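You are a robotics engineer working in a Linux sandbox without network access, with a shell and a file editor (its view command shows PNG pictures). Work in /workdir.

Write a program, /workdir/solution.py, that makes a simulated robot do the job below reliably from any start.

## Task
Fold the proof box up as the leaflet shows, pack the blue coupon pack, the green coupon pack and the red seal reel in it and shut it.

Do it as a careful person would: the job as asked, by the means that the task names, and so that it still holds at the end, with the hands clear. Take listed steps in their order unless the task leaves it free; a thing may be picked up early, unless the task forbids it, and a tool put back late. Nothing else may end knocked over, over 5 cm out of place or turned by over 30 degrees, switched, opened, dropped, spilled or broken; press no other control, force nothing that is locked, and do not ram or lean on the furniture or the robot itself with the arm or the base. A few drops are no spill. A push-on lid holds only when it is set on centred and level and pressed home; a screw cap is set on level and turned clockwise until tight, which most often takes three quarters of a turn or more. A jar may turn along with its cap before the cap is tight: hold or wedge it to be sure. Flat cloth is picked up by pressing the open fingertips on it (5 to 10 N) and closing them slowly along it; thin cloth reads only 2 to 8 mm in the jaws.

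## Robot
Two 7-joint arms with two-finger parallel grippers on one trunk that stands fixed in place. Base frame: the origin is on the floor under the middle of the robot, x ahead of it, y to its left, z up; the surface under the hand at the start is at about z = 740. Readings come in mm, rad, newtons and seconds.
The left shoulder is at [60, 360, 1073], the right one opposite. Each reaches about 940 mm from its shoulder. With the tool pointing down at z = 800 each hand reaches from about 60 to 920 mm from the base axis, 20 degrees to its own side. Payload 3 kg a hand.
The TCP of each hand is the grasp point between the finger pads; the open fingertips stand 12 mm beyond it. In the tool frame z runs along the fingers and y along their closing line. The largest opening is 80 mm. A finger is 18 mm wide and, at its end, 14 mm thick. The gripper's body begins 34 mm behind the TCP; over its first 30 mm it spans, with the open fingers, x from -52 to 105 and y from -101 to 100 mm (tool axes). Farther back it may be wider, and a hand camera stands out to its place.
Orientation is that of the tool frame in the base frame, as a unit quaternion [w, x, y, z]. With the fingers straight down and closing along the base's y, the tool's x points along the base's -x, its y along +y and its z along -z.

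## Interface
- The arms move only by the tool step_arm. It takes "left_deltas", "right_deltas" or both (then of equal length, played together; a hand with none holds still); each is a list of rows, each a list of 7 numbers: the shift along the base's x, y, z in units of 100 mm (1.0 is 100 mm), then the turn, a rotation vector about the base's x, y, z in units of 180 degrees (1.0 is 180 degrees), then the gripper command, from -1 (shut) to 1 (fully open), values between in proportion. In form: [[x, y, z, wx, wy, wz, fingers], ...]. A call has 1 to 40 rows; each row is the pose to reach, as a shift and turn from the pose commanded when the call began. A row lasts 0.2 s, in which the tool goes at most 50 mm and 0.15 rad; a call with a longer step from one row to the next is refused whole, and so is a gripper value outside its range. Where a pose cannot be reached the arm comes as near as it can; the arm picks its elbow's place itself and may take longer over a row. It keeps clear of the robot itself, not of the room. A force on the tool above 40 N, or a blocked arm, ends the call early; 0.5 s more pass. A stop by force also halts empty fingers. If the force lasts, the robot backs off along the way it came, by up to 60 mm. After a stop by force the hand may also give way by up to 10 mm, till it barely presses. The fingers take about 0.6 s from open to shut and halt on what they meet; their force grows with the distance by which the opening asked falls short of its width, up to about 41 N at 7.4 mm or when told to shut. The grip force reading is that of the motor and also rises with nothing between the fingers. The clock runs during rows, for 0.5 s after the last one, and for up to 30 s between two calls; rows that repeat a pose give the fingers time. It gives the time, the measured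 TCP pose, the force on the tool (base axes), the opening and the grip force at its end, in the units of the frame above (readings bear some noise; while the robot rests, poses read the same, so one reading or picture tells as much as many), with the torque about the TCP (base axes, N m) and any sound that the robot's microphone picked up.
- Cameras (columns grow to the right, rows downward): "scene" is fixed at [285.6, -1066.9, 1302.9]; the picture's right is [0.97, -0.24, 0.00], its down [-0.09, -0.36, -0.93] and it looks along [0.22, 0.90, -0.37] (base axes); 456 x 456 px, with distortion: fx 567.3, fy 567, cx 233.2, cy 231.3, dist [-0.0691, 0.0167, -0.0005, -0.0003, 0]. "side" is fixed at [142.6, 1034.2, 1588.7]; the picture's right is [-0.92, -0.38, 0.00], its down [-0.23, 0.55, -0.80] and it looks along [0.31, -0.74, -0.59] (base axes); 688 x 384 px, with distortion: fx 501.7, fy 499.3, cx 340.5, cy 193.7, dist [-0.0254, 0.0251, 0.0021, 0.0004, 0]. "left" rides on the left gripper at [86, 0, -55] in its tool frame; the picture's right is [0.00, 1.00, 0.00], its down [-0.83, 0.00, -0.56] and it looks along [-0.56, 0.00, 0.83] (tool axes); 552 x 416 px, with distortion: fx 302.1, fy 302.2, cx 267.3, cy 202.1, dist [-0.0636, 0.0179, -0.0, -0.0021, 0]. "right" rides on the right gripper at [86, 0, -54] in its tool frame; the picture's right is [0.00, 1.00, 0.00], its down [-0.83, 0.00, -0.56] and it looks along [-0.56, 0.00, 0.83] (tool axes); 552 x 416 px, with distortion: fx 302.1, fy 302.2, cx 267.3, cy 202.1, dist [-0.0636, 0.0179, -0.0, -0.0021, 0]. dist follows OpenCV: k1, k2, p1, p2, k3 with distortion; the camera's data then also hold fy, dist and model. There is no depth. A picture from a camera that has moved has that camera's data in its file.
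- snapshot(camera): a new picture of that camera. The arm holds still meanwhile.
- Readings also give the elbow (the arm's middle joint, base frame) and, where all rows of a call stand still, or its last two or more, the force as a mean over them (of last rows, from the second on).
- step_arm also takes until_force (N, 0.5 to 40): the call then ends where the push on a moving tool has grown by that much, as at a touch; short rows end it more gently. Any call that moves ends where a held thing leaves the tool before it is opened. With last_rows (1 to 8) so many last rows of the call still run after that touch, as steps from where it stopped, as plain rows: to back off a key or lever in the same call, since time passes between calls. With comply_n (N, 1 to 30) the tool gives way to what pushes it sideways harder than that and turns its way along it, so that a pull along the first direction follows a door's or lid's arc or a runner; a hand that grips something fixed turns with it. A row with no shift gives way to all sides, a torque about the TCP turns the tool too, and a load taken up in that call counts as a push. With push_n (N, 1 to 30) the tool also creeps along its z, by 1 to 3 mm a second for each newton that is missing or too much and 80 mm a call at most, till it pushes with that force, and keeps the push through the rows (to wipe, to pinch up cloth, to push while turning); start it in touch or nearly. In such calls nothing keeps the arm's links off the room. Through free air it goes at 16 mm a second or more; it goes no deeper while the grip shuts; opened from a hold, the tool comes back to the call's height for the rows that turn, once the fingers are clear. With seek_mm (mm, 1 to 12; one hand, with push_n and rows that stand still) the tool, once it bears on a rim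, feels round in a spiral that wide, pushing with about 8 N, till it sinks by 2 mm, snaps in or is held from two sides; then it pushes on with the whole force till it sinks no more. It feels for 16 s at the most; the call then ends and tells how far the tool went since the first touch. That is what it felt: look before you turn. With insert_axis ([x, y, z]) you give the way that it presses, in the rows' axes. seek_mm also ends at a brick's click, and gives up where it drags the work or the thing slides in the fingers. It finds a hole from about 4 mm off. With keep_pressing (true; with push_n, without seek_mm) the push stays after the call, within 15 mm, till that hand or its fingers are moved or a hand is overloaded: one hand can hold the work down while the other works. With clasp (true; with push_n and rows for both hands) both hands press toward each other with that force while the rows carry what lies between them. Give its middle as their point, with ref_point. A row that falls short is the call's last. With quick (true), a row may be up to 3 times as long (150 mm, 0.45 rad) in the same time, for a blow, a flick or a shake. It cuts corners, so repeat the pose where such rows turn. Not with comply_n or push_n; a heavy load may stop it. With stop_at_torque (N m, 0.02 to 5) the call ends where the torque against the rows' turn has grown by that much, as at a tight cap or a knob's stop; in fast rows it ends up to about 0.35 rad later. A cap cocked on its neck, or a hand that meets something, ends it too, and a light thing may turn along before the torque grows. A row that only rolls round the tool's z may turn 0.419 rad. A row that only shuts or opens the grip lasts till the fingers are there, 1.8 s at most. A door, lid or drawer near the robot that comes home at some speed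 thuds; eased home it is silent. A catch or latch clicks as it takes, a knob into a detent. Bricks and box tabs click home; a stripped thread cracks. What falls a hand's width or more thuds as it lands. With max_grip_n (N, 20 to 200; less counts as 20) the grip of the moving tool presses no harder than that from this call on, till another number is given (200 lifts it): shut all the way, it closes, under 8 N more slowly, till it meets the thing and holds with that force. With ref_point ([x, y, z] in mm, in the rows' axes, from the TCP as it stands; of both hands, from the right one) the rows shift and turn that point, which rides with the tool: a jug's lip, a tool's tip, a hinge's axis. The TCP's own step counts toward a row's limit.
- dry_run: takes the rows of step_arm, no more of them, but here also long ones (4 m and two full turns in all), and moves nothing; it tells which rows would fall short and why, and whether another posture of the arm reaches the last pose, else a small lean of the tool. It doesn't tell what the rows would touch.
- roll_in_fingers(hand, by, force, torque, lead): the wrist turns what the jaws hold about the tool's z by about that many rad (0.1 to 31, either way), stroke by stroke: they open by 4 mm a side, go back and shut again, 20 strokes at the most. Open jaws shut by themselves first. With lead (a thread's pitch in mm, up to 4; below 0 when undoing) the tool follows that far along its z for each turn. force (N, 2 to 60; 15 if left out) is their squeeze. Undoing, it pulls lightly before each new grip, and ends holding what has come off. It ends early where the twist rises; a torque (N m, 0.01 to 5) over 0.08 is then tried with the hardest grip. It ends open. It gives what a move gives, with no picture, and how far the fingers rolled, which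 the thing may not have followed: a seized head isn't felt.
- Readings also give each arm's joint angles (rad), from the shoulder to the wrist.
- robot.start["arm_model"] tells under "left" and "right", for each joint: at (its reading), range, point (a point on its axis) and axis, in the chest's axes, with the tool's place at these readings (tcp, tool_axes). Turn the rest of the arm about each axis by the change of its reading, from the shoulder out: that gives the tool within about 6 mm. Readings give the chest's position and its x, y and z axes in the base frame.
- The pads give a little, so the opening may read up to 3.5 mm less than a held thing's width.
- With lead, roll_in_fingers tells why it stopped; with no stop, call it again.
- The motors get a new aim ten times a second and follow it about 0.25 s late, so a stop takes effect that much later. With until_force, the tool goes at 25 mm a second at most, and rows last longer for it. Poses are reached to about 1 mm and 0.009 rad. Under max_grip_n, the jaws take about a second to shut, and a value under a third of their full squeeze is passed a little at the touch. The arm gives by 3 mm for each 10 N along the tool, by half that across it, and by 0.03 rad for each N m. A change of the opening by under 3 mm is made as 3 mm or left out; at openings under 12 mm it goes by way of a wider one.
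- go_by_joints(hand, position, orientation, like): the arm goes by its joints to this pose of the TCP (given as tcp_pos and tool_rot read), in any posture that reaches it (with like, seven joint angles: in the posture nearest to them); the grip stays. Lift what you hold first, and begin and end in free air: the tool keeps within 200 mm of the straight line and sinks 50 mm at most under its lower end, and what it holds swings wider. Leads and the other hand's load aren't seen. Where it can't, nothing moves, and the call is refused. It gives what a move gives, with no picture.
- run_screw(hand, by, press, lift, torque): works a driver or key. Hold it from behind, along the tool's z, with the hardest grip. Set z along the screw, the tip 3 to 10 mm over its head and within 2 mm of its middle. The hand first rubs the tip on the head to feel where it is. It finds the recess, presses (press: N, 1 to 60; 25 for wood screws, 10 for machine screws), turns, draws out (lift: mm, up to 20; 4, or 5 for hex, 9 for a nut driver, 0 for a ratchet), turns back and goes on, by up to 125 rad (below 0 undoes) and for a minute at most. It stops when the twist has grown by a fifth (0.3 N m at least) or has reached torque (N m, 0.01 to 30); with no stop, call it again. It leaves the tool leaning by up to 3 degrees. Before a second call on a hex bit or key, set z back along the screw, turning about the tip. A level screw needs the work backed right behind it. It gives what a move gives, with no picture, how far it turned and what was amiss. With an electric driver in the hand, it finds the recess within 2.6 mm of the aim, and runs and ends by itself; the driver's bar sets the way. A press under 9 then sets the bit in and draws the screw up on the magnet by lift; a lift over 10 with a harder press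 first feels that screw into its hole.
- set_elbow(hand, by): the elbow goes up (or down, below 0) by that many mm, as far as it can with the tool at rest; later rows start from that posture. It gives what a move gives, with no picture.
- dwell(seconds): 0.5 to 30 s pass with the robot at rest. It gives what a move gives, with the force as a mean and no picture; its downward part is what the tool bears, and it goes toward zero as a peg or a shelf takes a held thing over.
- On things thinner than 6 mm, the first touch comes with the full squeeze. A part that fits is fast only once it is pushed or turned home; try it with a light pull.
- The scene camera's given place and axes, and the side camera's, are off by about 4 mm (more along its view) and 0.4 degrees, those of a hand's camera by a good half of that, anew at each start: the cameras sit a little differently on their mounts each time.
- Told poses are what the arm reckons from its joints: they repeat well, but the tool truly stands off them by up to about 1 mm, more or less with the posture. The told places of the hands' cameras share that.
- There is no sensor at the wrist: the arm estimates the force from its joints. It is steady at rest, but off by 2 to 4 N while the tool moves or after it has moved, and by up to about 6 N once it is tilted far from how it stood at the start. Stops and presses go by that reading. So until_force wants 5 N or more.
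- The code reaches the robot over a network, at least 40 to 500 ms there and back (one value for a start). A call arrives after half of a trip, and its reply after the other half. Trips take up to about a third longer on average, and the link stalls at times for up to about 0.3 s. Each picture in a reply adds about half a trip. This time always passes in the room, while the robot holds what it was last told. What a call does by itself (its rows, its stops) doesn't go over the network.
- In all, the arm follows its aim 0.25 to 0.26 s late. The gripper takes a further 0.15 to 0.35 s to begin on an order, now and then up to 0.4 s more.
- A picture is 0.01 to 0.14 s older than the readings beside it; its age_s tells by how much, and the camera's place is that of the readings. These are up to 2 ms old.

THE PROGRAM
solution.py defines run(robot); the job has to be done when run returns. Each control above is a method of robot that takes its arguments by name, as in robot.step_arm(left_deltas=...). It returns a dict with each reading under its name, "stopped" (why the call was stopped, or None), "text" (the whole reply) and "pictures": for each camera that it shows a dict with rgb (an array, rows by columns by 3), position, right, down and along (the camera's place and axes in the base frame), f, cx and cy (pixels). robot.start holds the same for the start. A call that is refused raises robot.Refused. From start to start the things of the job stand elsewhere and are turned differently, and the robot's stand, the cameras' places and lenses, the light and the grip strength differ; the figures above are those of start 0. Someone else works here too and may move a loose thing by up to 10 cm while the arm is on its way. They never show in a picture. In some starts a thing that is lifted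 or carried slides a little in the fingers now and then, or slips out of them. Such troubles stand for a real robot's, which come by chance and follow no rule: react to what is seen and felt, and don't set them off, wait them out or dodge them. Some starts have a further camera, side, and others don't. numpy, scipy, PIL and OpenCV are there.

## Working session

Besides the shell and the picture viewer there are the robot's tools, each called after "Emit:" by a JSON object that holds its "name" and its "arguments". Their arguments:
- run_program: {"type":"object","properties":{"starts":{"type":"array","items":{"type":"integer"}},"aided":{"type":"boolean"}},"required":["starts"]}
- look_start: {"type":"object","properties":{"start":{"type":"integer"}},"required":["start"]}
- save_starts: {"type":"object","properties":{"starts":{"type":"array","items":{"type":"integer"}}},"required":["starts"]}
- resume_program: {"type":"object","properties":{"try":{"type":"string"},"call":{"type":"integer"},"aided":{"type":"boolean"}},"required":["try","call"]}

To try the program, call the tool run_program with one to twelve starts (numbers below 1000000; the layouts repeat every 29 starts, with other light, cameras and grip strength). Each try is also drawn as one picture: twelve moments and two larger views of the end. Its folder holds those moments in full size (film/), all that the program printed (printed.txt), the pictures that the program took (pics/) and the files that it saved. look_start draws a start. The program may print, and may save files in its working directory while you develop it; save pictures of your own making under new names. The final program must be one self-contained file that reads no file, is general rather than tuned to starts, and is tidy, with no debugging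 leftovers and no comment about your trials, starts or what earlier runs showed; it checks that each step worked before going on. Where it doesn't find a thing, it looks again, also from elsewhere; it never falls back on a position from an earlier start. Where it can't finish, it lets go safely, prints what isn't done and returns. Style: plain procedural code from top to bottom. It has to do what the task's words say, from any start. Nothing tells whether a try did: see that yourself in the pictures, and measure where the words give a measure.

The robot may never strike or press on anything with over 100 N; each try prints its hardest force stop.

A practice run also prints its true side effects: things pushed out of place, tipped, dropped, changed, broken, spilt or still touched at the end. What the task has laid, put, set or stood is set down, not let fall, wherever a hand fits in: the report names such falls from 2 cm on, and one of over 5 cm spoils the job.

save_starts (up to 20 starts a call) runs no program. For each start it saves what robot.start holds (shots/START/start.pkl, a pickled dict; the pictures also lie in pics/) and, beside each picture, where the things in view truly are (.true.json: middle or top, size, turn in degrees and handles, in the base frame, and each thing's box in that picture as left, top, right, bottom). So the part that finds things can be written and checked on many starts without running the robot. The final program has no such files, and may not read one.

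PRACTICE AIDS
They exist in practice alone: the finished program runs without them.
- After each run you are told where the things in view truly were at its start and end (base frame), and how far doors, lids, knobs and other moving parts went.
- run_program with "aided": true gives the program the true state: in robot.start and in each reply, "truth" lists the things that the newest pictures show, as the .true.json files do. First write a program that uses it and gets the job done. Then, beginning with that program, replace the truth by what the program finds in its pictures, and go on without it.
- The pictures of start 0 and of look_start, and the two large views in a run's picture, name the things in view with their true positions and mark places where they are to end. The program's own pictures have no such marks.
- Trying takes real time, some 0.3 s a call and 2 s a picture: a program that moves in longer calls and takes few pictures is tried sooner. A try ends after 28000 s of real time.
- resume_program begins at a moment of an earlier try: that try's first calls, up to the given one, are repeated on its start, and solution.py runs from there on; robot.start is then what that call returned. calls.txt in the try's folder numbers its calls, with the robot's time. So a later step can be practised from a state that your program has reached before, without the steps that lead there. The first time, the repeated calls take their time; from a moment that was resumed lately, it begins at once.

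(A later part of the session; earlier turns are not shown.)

```bash
cd /workdir; ls; cat build.sh; wc -l src/*.py
```

```text
__pycache__
build.sh
dev
pics
runs
shots
solution.py
src
start0
#!/bin/sh
cd /workdir
if [ "$1" = final ]; then cat src/p1_motion.py src/p2_vision.py src/p3_steps.py src/p4_run.py > solution.py
else cat src/p1_motion.py src/p2_vision.py src/p3_steps.py src/p4_run.py src/dbg.py src/$1.py > solution.py; fi
python3 -m py_compile solution.py; python3 -m pyflakes solution.py 2>/dev/null | grep -v 'redefinition\|multiple' | head
  138 src/dbg.py
  231 src/p1_motion.py
  335 src/p2_vision.py
  701 src/p3_steps.py
  127 src/p4_run.py
    7 src/t1.py
    2 src/t2.py
    5 src/t3.py
   17 src/t3_reopen.py
   20 src/t4.py
 1583 total
```

```bash
cd /workdir; cat src/p1_motion.py
```

```text
"""Folds the proof box from its flat blank, packs the coupon packs and the reel in it and shuts it.

Work frame: the base frame, moved up to the table top and mirrored if need be so that the
blank's lid lies to the left. Box frame: origin in the middle of the box's bottom, Y toward
the lid, X away from the robot. Lengths are in mm, angles in degrees, forces in newtons.
A pose is (TCP position, tool axes, opening) in the work frame.
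"""
import re
from contextlib import suppress
from types import SimpleNamespace

import cv2
import numpy as np
from scipy.optimize import least_squares
from scipy.spatial.transform import Rotation

TABLE_Z = 740.0
UP = np.array([0.0, 0.0, 1.0])
LEFT, RIGHT = "left", "right"
TIP = (0, 0, 12)
CAMERA = (86, 0, -55)
EASY_POSTURE = [0.2, 0.15, 0.2, 2.1, 0.1, 1.1, 0.4]

S = SimpleNamespace()


class Trouble(Exception):
    """A step did not go as it should."""


# ---------------------------------------------------------------- frames

def toward(angle):
    return np.array([np.cos(np.radians(angle)), np.sin(np.radians(angle)), 0.0])


def turn(axis, angle):
    return Rotation.from_rotvec(np.asarray(axis, float) * np.radians(angle)).as_matrix()


def cos_sin(angle):
    return np.cos(np.radians(angle)), np.sin(np.radians(angle))


def tool(heading, lean_to=0, lean=0):
    """Fingers down, camera toward `heading`, the hand's body leaning toward `lean_to`."""
    x = toward(heading)
    return turn(toward(lean_to + 90), lean) @ np.column_stack([x, np.cross(-UP, x), -UP])


def on_table(point, axes, width, at=TIP):
    """The pose that puts the tool's point `at` on a point of the work frame."""
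    return np.asarray(point, float) - axes @ np.asarray(at, float), axes, width


def from_box(points, box=None):
    x, y, yaw = S.box if box is None else box
    return np.asarray(points, float) @ turn(UP, yaw).T + [x, y, 0]


def to_box(points, box=None):
    x, y, yaw = S.box if box is None else box
    return (np.asarray(points, float) - [x, y, 0]) @ turn(UP, yaw)


def on_box(point, axes, width, at=TIP):
    """As on_table, with the point and the axes given in the box frame."""
    return on_table(from_box(point), turn(UP, S.box[2]) @ axes, width, at)


def arm(hand):
    """The real arm behind a hand of the work frame."""
    return hand if S.mirror[1] > 0 else other(hand)


def measured(hand):
    w, x, y, z = S.reply[arm(hand) + "_tool_rot"]
    axes = Rotation.from_quat([x, y, z, w]).as_matrix() * np.outer(S.mirror, S.mirror)
    return (np.array(S.reply[arm(hand) + "_tcp_pos"]) - UP * TABLE_Z) * S.mirror, axes


def force(hand):
    return np.array(S.reply[arm(hand) + "_force"]) * S.mirror


def opening(hand):
    return S.reply[arm(hand) + "_width"]


def tip(hand, at=TIP):
    """Where a point of the tool is, in the box frame."""
    position, axes = measured(hand)
    return to_box(position + axes @ np.asarray(at, float))


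def resync(hand):
    S.aim[hand] = (*measured(hand), S.aim[hand][2])


def shifted(hand, shift=(0, 0, 0), width=None):
    """The hand's present aim, shifted along the box's axes."""
    position, axes, now = S.aim[hand]
    return position + turn(UP, S.box[2]) @ np.asarray(shift, float), axes, now if width is None else width


def set_mirror(sign):
    widths = {arm(hand): S.aim[hand][2] for hand in S.aim}
    S.mirror = np.array([1.0, sign, 1.0])
    S.aim = {hand: (*measured(hand), widths[arm(hand)]) for hand in S.aim}


# ---------------------------------------------------------------- moves

def rows_along(ways, step, swing):
    """Cuts each hand's way into rows, so that the hands pass their waypoints together."""
    count = max(len(way) for way in ways.values())
    ways = {hand: [S.aim[hand]] + way + way[-1:] * (count - len(way)) for hand, way in ways.items()}
    rows = {hand: [] for hand in ways}
    for i in range(count):
        turns = {hand: Rotation.from_matrix(way[i + 1][1] @ way[i][1].T).as_rotvec() for hand, way in ways.items()}
        parts = max(max(np.linalg.norm(way[i + 1][0] - way[i][0]) / step, np.linalg.norm(turns[hand]) / swing)
                    for hand, way in ways.items())
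        parts = max(1, int(np.ceil(parts - 1e-6)))
        for hand, way in ways.items():
            (p0, axes, w0), (p1, _, w1) = way[i], way[i + 1]
            for t in np.arange(1, parts + 1) / parts:
                turned = Rotation.from_rotvec(turns[hand] * t).as_matrix() @ axes
                rows[hand].append((p0 + (p1 - p0) * t, turned, w0 + (w1 - w0) * t))
    return rows


def row_for(hand, pose):
    position, axes, width = pose
    spin = Rotation.from_matrix(axes @ S.aim[hand][1].T).as_rotvec() * S.mirror * S.mirror[1]
    grip = np.clip(width / 40 - 1, -1, 1)
    return [float(v) for v in (*((position - S.aim[hand][0]) * S.mirror / 100), *(spin / np.pi), grip)]


def heading_of(hand, axes):
    """Where the camera points, counted so that the wrist can turn from any one value to another."""
    least = -61 if hand == LEFT else 61
    return (np.degrees(np.arctan2(axes[1, 0], axes[0, 0])) - least) % 360 + least


def move(ways, step=40, swing=0.14, **options):
    """Plays the ways of one or both hands. Tells whether a touch that was asked for ended it."""
    for hand, way in ways.items():
        now, then = heading_of(hand, S.aim[hand][1]), heading_of(hand, way[0][1])
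        if abs(then - now) > 150:
            go(hand, (S.aim[hand][0], tool((now + then) / 2), S.aim[hand][2]))
    rows = rows_along(ways, step, swing)
    for first in range(0, max(map(len, rows.values())), 40):
        part = {hand: poses[first:first + 40] for hand, poses in rows.items()}
        deltas = {arm(hand) + "_deltas": [row_for(hand, pose) for pose in poses] for hand, poses in part.items()}
        try:
            S.reply = S.robot.step_arm(**deltas, **options)
        except S.robot.Refused as refusal:
            raise Trouble(f"a move was refused: {refusal}")
        stopped, short = S.reply["stopped"], "out of reach" in S.reply["text"]
        S.clicks += S.reply["text"].count("click")
        for hand, poses in part.items():
            S.aim[hand] = poses[-1]
            if stopped or short or "push_n" in options:
                resync(hand)
        if stopped and "as much as was asked" in stopped:
            return True
        if stopped and "left the tool" in stopped and not S.held:  # card that was squeezed has given way
            at = first + int((re.findall(r"row (\d+)", stopped) or [len(part[hand])])[0])
            return at < len(rows[hand]) and move({hand: poses[at:] for hand, poses in rows.items()}, step, swing, **options)
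        if stopped or short:
            raise Trouble(stopped or "a pose is out of reach")
    return False


def go(hand, *poses, **options):
    return move({hand: list(poses)}, **options)


def touch(hand, pose, push=6, step=1.5):
    return go(hand, pose, until_force=push, step=step)


def wait(seconds):
    S.reply = S.robot.dwell(seconds=seconds)


def grip(hand, width, **options):
    go(hand, *[shifted(hand, width=width)] * 3, **options)


def press(hand):
    """Bears down on what the hand touches, and keeps doing so while the other hand works."""
    go(hand, *[shifted(hand)] * 3, push_n=22, keep_pressing=True, insert_axis=[0, 0, -1])


def let_up(hand):
    """Ends a press. A stop by force ends it just as well."""
    with suppress(Trouble):
        go(hand, shifted(hand, UP * 17), step=5)
    resync(hand)


def rise(hand, height):
    go(hand, shifted(hand, UP * max(0, height - tip(hand)[2])))


def straighten_arms():
    """An arm that has wound itself up would swing its elbow into the other one's way."""
    for hand in (LEFT, RIGHT):
        side = arm(hand)
        joints = S.reply[side + "_joint angles"]
        if abs(joints[0] - joints[2]) > 0.6:
            try:
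                S.reply = S.robot.go_by_joints(hand=side, position=S.reply[side + "_tcp_pos"],
                                               orientation=S.reply[side + "_tool_rot"], like=EASY_POSTURE)
            except S.robot.Refused:
                S.reply = S.robot.set_elbow(hand=side, by=250)
            resync(hand)


def viewpoint(point, heading, lean, width=80):
    """The pose with the hand's camera at a point; at a lean of 34 it looks straight down."""
    return on_table(point, tool(heading, heading + 180, lean), width, CAMERA)


def from_shoulder(hand, place):
    return np.asarray(place)[..., :2] - (60, 360 if hand == LEFT else -360)


def other(hand):
    return RIGHT if hand == LEFT else LEFT
```

```bash
cd /workdir; cat src/p2_vision.py
```

```text
# ---------------------------------------------------------------- the blank

CARD = 3.0


def both(outline):
    """An outline that is symmetric about the box's Y axis, from its half at X > 0."""
    return outline + [(-x, y) for x, y in reversed(outline)]


def panels_of_blank():
    """name: (parent, point on the crease, direction away from the crease, convex outline when flat)"""
    panels = {
        "bottom": (None, (0, 0), 0, both([(91.5, -86.5), (91.5, 86.5)])),
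        "front wall": ("bottom", (0, -86.5), 270, both([(91.5, -134.5), (91.5, -86.5)])),
        "wall top": ("front wall", (0, -134.5), 270, both([(88, -141.3), (88, -134.5)])),
        "inner wall": ("wall top", (0, -141.3), 270, both([(85.5, -187.3), (88.3, -141.3)])),
        "back wall": ("bottom", (0, 86.5), 90, both([(91.5, 86.5), (91.5, 134.5)])),
        "lid": ("back wall", (0, 134.5), 90, both([(87, 134.5), (87, 297.7)])),
        "flap": ("lid", (0, 297.7), 90, both([(82, 297.7), (70, 336.5)])),
    }
    for name, sign in (("near", -1), ("far", 1)):
        out = 90 - 90 * sign
        half = {
            "side": ("bottom", (91.5, 0), out, [(91.5, -83), (139.5, -83), (139.5, 83), (91.5, 83)]),
            "front ear": (name + " side", (115, -83), 270,
                          [(94, -83), (94, -143), (127, -143), (137.5, -125), (137.5, -83)]),
            "back ear": (name + " side", (115, 83), 90,
                         [(94, 83), (94, 137.3), (127, 137.3), (137.5, 121), (137.5, 83)]),
            "wing": ("lid", (87, 0), out,
                     [(87, 138), (102, 147), (115, 161.5), (124, 179), (127, 192), (127, 275), (87, 290.5)]),
            "tab": ("inner wall", (0, -186.5), 270, [(31, -186.5), (34, -190.3), (66, -190.3), (69, -186.5)]),
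        }
        for part, (parent, (x, y), away, outline) in half.items():
            panels[f"{name} {part}"] = (parent, (sign * x, y), away, [(sign * u, v) for u, v in outline])
    return panels


PANELS = panels_of_blank()
PRISMS = {name: np.array([(x, y, z) for z in (0, CARD) for x, y in panel[3]], float) for name, panel in PANELS.items()}


def fold_up(box, angles):
    """For each panel the rotation and shift from the flat blank to where it is in the work frame."""
    placed = {"bottom": (turn(UP, box[2]), np.array([box[0], box[1], 0.0]))}
    for name, (parent, (x, y), away, _) in PANELS.items():
        if parent:
            rotation, shift = placed[parent]
            crease = np.array([x, y, CARD / 2])
            bent = rotation @ turn(toward(away - 90), angles[name]) if angles[name] else rotation
            placed[name] = (bent, shift + rotation @ crease - bent @ crease)
    return placed


# ---------------------------------------------------------------- pictures

def view_from(shot, camera, hand_pose):
    view = SimpleNamespace(camera=camera, rgb=np.asarray(shot["rgb"], np.float32),
                           position=(np.array(shot["position"]) - UP * TABLE_Z) * S.mirror,
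                           axes=np.array([shot["right"], shot["down"], shot["along"]]) * S.mirror,
                           focal=np.array([shot["f"], shot.get("fy", shot["f"])]),
                           centre=np.array([shot["cx"], shot["cy"]]), lens=shot.get("dist", [0] * 5))
    position, axes, width = hand_pose
    view.clear = np.ones(view.rgb.shape[:2], np.uint8)
    for sign in (-1, 1):
        finger = [(x, sign * (width / 2 + y), z) for x, y, z in
                  ((10, -1, 12), (10, 15, 12), (-10, -1, 12), (-10, -1, -8), (-18, 8, -36), (12, 16, -8), (12, 38, -30))]
        corners = pixels(view, position + np.array(finger) @ axes.T)
        cv2.fillConvexPoly(view.clear, cv2.convexHull(np.int32(corners)), 0)
    view.clear = cv2.erode(view.clear, np.ones((15, 15), np.uint8))
    return view


def look(hand):
    camera = arm(hand)
    view = view_from(S.robot.snapshot(camera=camera)["pictures"][camera], camera, (*measured(hand), opening(hand)))
    if camera not in S.grey:
        S.grey[camera] = commonest_tint(view)
    return coloured(view)


def commonest_tint(view):
    """The tint of the bare table, which is grey, in this camera."""
    rgb = cv2.blur(view.rgb, (5, 5))[view.clear > 0] + 2
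    tints = np.log(rgb[:, [0, 2]] / rgb[:, [1]])
    counts = np.histogram2d(*tints.T, bins=61, range=[[-0.305, 0.305]] * 2)[0]
    red, blue = np.unravel_index(cv2.GaussianBlur(counts, (0, 0), 1.5).argmax(), counts.shape)
    return np.exp(np.array([red - 30, 0, blue - 30], np.float32) / 100)


def coloured(view):
    """Adds the colours as logarithms, free of the camera's tint, and how far each pixel is brown card."""
    view.log = np.log(cv2.GaussianBlur(view.rgb, (0, 0), 0.7) / S.grey[view.camera] + 2)
    red, green, blue = np.moveaxis(view.log, -1, 0)
    view.card = np.clip((red - blue - 0.12) / 0.3, 0, 1) * (red - green < 0.55)
    return view


def pinhole(view, points, mount=None):
    """Where points of the work frame fall in the camera, at unit depth."""
    mount = S.mount[view.camera] if mount is None else mount
    seen = (np.asarray(points, float) - view.position) @ view.axes.T
    seen = seen + mount[:3] + np.cross(np.radians(mount[3:]), seen)
    return seen[..., :2] / np.maximum(seen[..., 2:], 1.0)


def through_lens(view, flat):
    k1, k2, p1, p2, k3 = view.lens
    x, y = np.moveaxis(np.clip(flat, -1.5, 1.5), -1, 0)
    r2 = x * x + y * y
    gain = 1 + k1 * r2 + k2 * r2 ** 2 + k3 * r2 ** 3
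    bent = [x * gain + 2 * p1 * x * y + p2 * (r2 + 2 * x * x), y * gain + p1 * (r2 + 2 * y * y) + 2 * p2 * x * y]
    return np.stack(bent, -1) * view.focal + view.centre


def pixels(view, points):
    return through_lens(view, pinhole(view, points))


def sample(image, at):
    at = np.float32(at)
    return cv2.remap(image, at[..., 0], at[..., 1], cv2.INTER_LINEAR)


def grid(xs, ys, z):
    return np.stack(np.broadcast_arrays(xs[:, None], ys[None, :], z), -1)


def from_above(views, points, layer):
    """The mean of a layer of the views at a grid of points; NaN where none of them sees the point."""
    total, count = 0.0, 0.0
    for view in views:
        at = pixels(view, points)
        seen = sample(np.float32(view.clear), at) > 0.99
        total = total + sample(np.float32(layer(view)), at) * seen
        count = count + seen
    return np.where(count > 0, total / np.maximum(count, 1), np.nan)


# ---------------------------------------------------------------- finding the box

def search_box(views, angles, middle, spread):
    """The pose within `spread` of `middle` at which the box's outline from above matches best."""
    cell, half = 5.0, 75
    xs, ys = np.arange(100, 1000, cell), np.arange(-800, 800, cell)
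    points = grid(xs, ys, CARD)
    card = from_above(views, points, lambda view: view.card)
    card = np.pad(np.float32(np.nan_to_num(2 * card - 1)), half)
    allowed = np.uint8(np.all(abs(points[..., :2] - middle[:2]) < spread[:2], axis=-1))
    best = (-np.inf, None)
    for yaw in middle[2] + np.arange(-spread[2], spread[2], 3):
        shape = np.zeros((2 * half + 1,) * 2, np.float32)
        for name, (rotation, shift) in fold_up((0, 0, yaw), angles).items():
            corners = (PRISMS[name] @ rotation.T + shift)[:, [1, 0]] / cell + half
            cv2.fillConvexPoly(shape, cv2.convexHull(np.int32(corners * 16)), 1, shift=4)
        rim = cv2.dilate(shape, np.ones((9, 9), np.uint8)) - shape
        pattern = shape / shape.sum() - rim / rim.sum()
        _, score, _, (j, i) = cv2.minMaxLoc(cv2.matchTemplate(card, pattern, cv2.TM_CCORR), allowed)
        best = max(best, (score, np.array([xs[i], ys[j], yaw], float)), key=lambda found: found[0])
    return best[1]


def outline_of(view, placed):
    """The panels' outlines in the camera, and the mask that they fill at `scale` pixels a unit."""
    scale, middle = 300, 400
    mask, hulls = np.zeros((2 * middle, 2 * middle), np.uint8), {}
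    for name, (rotation, shift) in placed.items():
        flat = np.clip(pinhole(view, PRISMS[name] @ rotation.T + shift), -20, 20)
        order = cv2.convexHull(np.float32(flat), returnPoints=False).ravel()
        hulls[name] = (order, flat)
        cv2.fillConvexPoly(mask, np.int32((flat[order] * scale + middle) * 16), 1, shift=4)
    return hulls, lambda flat: sample(mask, flat * scale + middle)


def edges_seen(view, placed, reach):
    """Points on the box's outline, each with the card's edge found within `reach` pixels of it."""
    hulls, covered = outline_of(view, placed)
    names, points, normals = [], [], []
    for name, (order, flat) in hulls.items():
        for a, b in zip(order, np.roll(order, -1)):
            along = flat[b] - flat[a]
            count = min(int(np.linalg.norm(along) * view.focal[0] / 6), 60)
            for t in (np.arange(count) + 0.5) / max(count, 1):
                names.append(name)
                points.append(PRISMS[name][a] * (1 - t) + PRISMS[name][b] * t)
                normals.append(np.array([along[1], -along[0]]) / np.linalg.norm(along))
    names, points, normals = np.array(names), np.array(points), np.array(normals)
    flat = pinhole(view, place_points(names, points, placed))
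    offsets = np.arange(-reach - 4, reach + 4.1, 0.5)
    lines = flat[:, None] + normals[:, None] * offsets[:, None] / view.focal[0]
    at = through_lens(view, lines)
    close = abs(offsets) <= 5
    usable = ~covered(lines)[:, (offsets >= 2) & close].any(1) & sample(view.clear, at)[:, close].all(1)
    card = sample(view.card, at)
    kernel = np.concatenate([np.ones(8), [0], -np.ones(8)]) / 8
    drop = np.lib.stride_tricks.sliding_window_view(card, 17, axis=1) @ kernel
    peak = (drop - 0.15 * abs(offsets[8:-8]) / reach).argmax(1)
    rows = np.arange(len(peak))
    window = card[rows[:, None], peak[:, None] + np.arange(17)]
    found = usable & (drop[rows, peak] > 0.55) & (peak > 0) & (peak < drop.shape[1] - 1)
    offset = offsets[peak] - 0.25 + 0.5 * window.sum(1)
    target = flat + normals * offset[:, None] / view.focal[0]
    return SimpleNamespace(view=view, names=names[found], points=points[found], normals=normals[found],
                           target=target[found], expected=usable.sum())


def place_points(names, points, placed):
    result = np.empty_like(points)
    for name in np.unique(names):
        rotation, shift = placed[name]
        result[names == name] = points[names == name] @ rotation.T + shift
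    return result


def misses(edges, placed, mount=None):
    flat = pinhole(edges.view, place_points(edges.names, edges.points, placed), mount)
    return ((flat - edges.target) * edges.normals).sum(1) * edges.view.focal[0]


def fit_box(views, box, angles, loose=(), calibrate=False):
    """Fits the box's pose and its `loose` creases to the views, and if asked the cameras' mounts.

    Gives the pose, the angles and the share of the outline that was found where it should be.
    """
    cameras = sorted({view.camera for view in views}) if calibrate else []
    guess = np.concatenate([box, [angles[name] for name in loose], np.zeros(6 * len(cameras))])
    spread = np.array([100, 100, 100] + [6] * len(loose) + [0.5, 0.5, 0.7, 0.05, 0.05, 0.05] * len(cameras))

    def unpack(values):
        mounts = dict(zip(cameras, values[3 + len(loose):].reshape(-1, 6)))
        return values[:3], {**angles, **dict(zip(loose, values[3:]))}, mounts

    def residuals(values, softness):
        pose, bends, mounts = unpack(values)
        placed = fold_up(pose, bends)
        errors = np.concatenate([misses(edges, placed, mounts.get(edges.view.camera)) for edges in found])
        errors = np.sign(errors) * softness * np.sqrt(np.log1p((errors / softness) ** 2))
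        return np.concatenate([errors, (values - guess) / spread])

    values = guess
    for reach in (22, 10, 4):
        placed = fold_up(*unpack(values)[:2])
        found = [edges_seen(view, placed, reach) for view in views]
        if sum(len(edges.names) for edges in found) < 30:
            return box, angles, 0.0
        values = least_squares(residuals, values, args=(reach / 4,), x_scale=np.minimum(spread, 1), max_nfev=12).x
        S.mount.update(unpack(values)[2])
    pose, bends, _ = unpack(values)
    good = sum((abs(misses(edges, fold_up(pose, bends))) < 2).sum() for edges in found)
    return pose, bends, good / sum(edges.expected for edges in found)


def likeliest(views, choices):
    """Of several settings for some creases, the one whose outline agrees best with the views."""
    across = np.stack(np.meshgrid(np.arange(-1, 1, 0.008), np.arange(-0.7, 0.7, 0.008)), -1)
    scores = np.array([-0.2 * sum(abs(S.angles[name] - angle) for name, angle in choice.items()) for choice in choices])
    for view in views:
        at = through_lens(view, across)
        evidence = (2 * sample(view.card, at) - 1) * sample(view.clear, at)
        for i, choice in enumerate(choices):
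            covered = outline_of(view, fold_up(S.box, {**S.angles, **choice}))[1]
            scores[i] += (evidence * covered(across)).sum()
    return choices[scores.argmax()]


# ---------------------------------------------------------------- finding the other things

ITEMS = {"blue coupon pack": SimpleNamespace(channel=2, width=48, radius=54, seat=(15, 41)),
         "green coupon pack": SimpleNamespace(channel=1, width=48, radius=54, seat=(27, -25)),
         "red seal reel": SimpleNamespace(channel=0, width=52, radius=27, seat=(-53, -16))}
ITEM_HEIGHT = 21.5
CELL = 4.0
XS, YS = np.arange(160, 960, CELL), np.arange(-760, 760, CELL)


def colour_of(view, name):
    """How far each pixel has the item's colour, from 0 to 1."""
    red, green, blue = np.moveaxis(view.log, -1, 0)
    lead = (red - green - 0.2, np.minimum(green - red, 3 * (green - blue)), np.minimum(blue - red, 2 * (blue - green)))
    return np.clip((lead[ITEMS[name].channel] - 0.15) / 0.3, 0, 1)


def warmth(view):
    return view.log[..., 0] - view.log[..., 2]


def search_item(views, name):
    """The item's rough place: a patch of its colour and size that is not part of something larger."""
    points = grid(XS, YS, ITEM_HEIGHT)
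    maps = np.nan_to_num([from_above([view], points, lambda v: colour_of(v, name)) for view in views])
    grey = abs(from_above(views, points, warmth)) < 0.1
    joined = cv2.morphologyEx(np.uint8(maps.max(0) > 0.6), cv2.MORPH_CLOSE, np.ones((5, 5), np.uint8))
    count, labels, stats, _ = cv2.connectedComponentsWithStats(joined)
    best = (0, None)
    for label in range(1, count):
        area = stats[label, cv2.CC_STAT_AREA] * CELL ** 2
        if 400 < area < 6500:
            weight = maps.sum(0) * (labels == label)
            middle = (points[..., :2] * weight[..., None]).sum((0, 1)) / weight.sum()
            ring = abs(np.linalg.norm(points[..., :2] - middle, axis=-1) - 75) < 15
            surround = max(grey[ring].mean(), float(np.all(abs(to_box([*middle, 0])[:2] - (0, 110)) < (130, 230))))
            best = max(best, (surround * min(area, 1500), middle), key=lambda found: found[0])
    return best[1] if best[0] > 200 else None


def table_edge(views):
    """How far ahead the table begins: where the picture brightens along its whole width."""
    light = from_above(views, grid(XS[XS < 560], YS[abs(YS) < 480], 0), lambda view: view.log[..., 1])
    light = np.nan_to_num(light[4:] - light[:-4])
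    step = np.median(light, axis=1)
    peaks = [i for i in range(1, len(step) - 1) if step[i] > max(0.1, 0.2 * step.max()) and step[i] >= step[i - 1:i + 2].max()]
    if not peaks:
        raise Trouble("the table's edge was not found")
    return XS[peaks[-1] + 2]


def footprint(box, x_half, y_from, y_to):
    """Each cell's distance from a rectangle in the box frame."""
    x, y, _ = np.moveaxis(to_box(grid(XS, YS, 0), box), -1, 0)
    return np.hypot(np.maximum(abs(x) - x_half, 0), np.maximum(np.maximum(y_from - y, y - y_to), 0))


def distance_from(place):
    return np.linalg.norm(grid(XS, YS, 0)[..., :2] - place, axis=-1)


def clutter(views):
    """The cells of the table that are taken up by things that have no part in the job."""
    taken = ~(abs(from_above(views, grid(XS, YS, 0), warmth)) < 0.1)
    taken &= (footprint(S.box, 140, -191, 337) > 10) & (XS[:, None] > S.edge + 10)
    for name, place in S.places.items():
        taken &= distance_from(place) > ITEMS[name].radius + 25
    return cv2.morphologyEx(np.uint8(taken), cv2.MORPH_OPEN, np.ones((5, 5), np.uint8)) > 0
```

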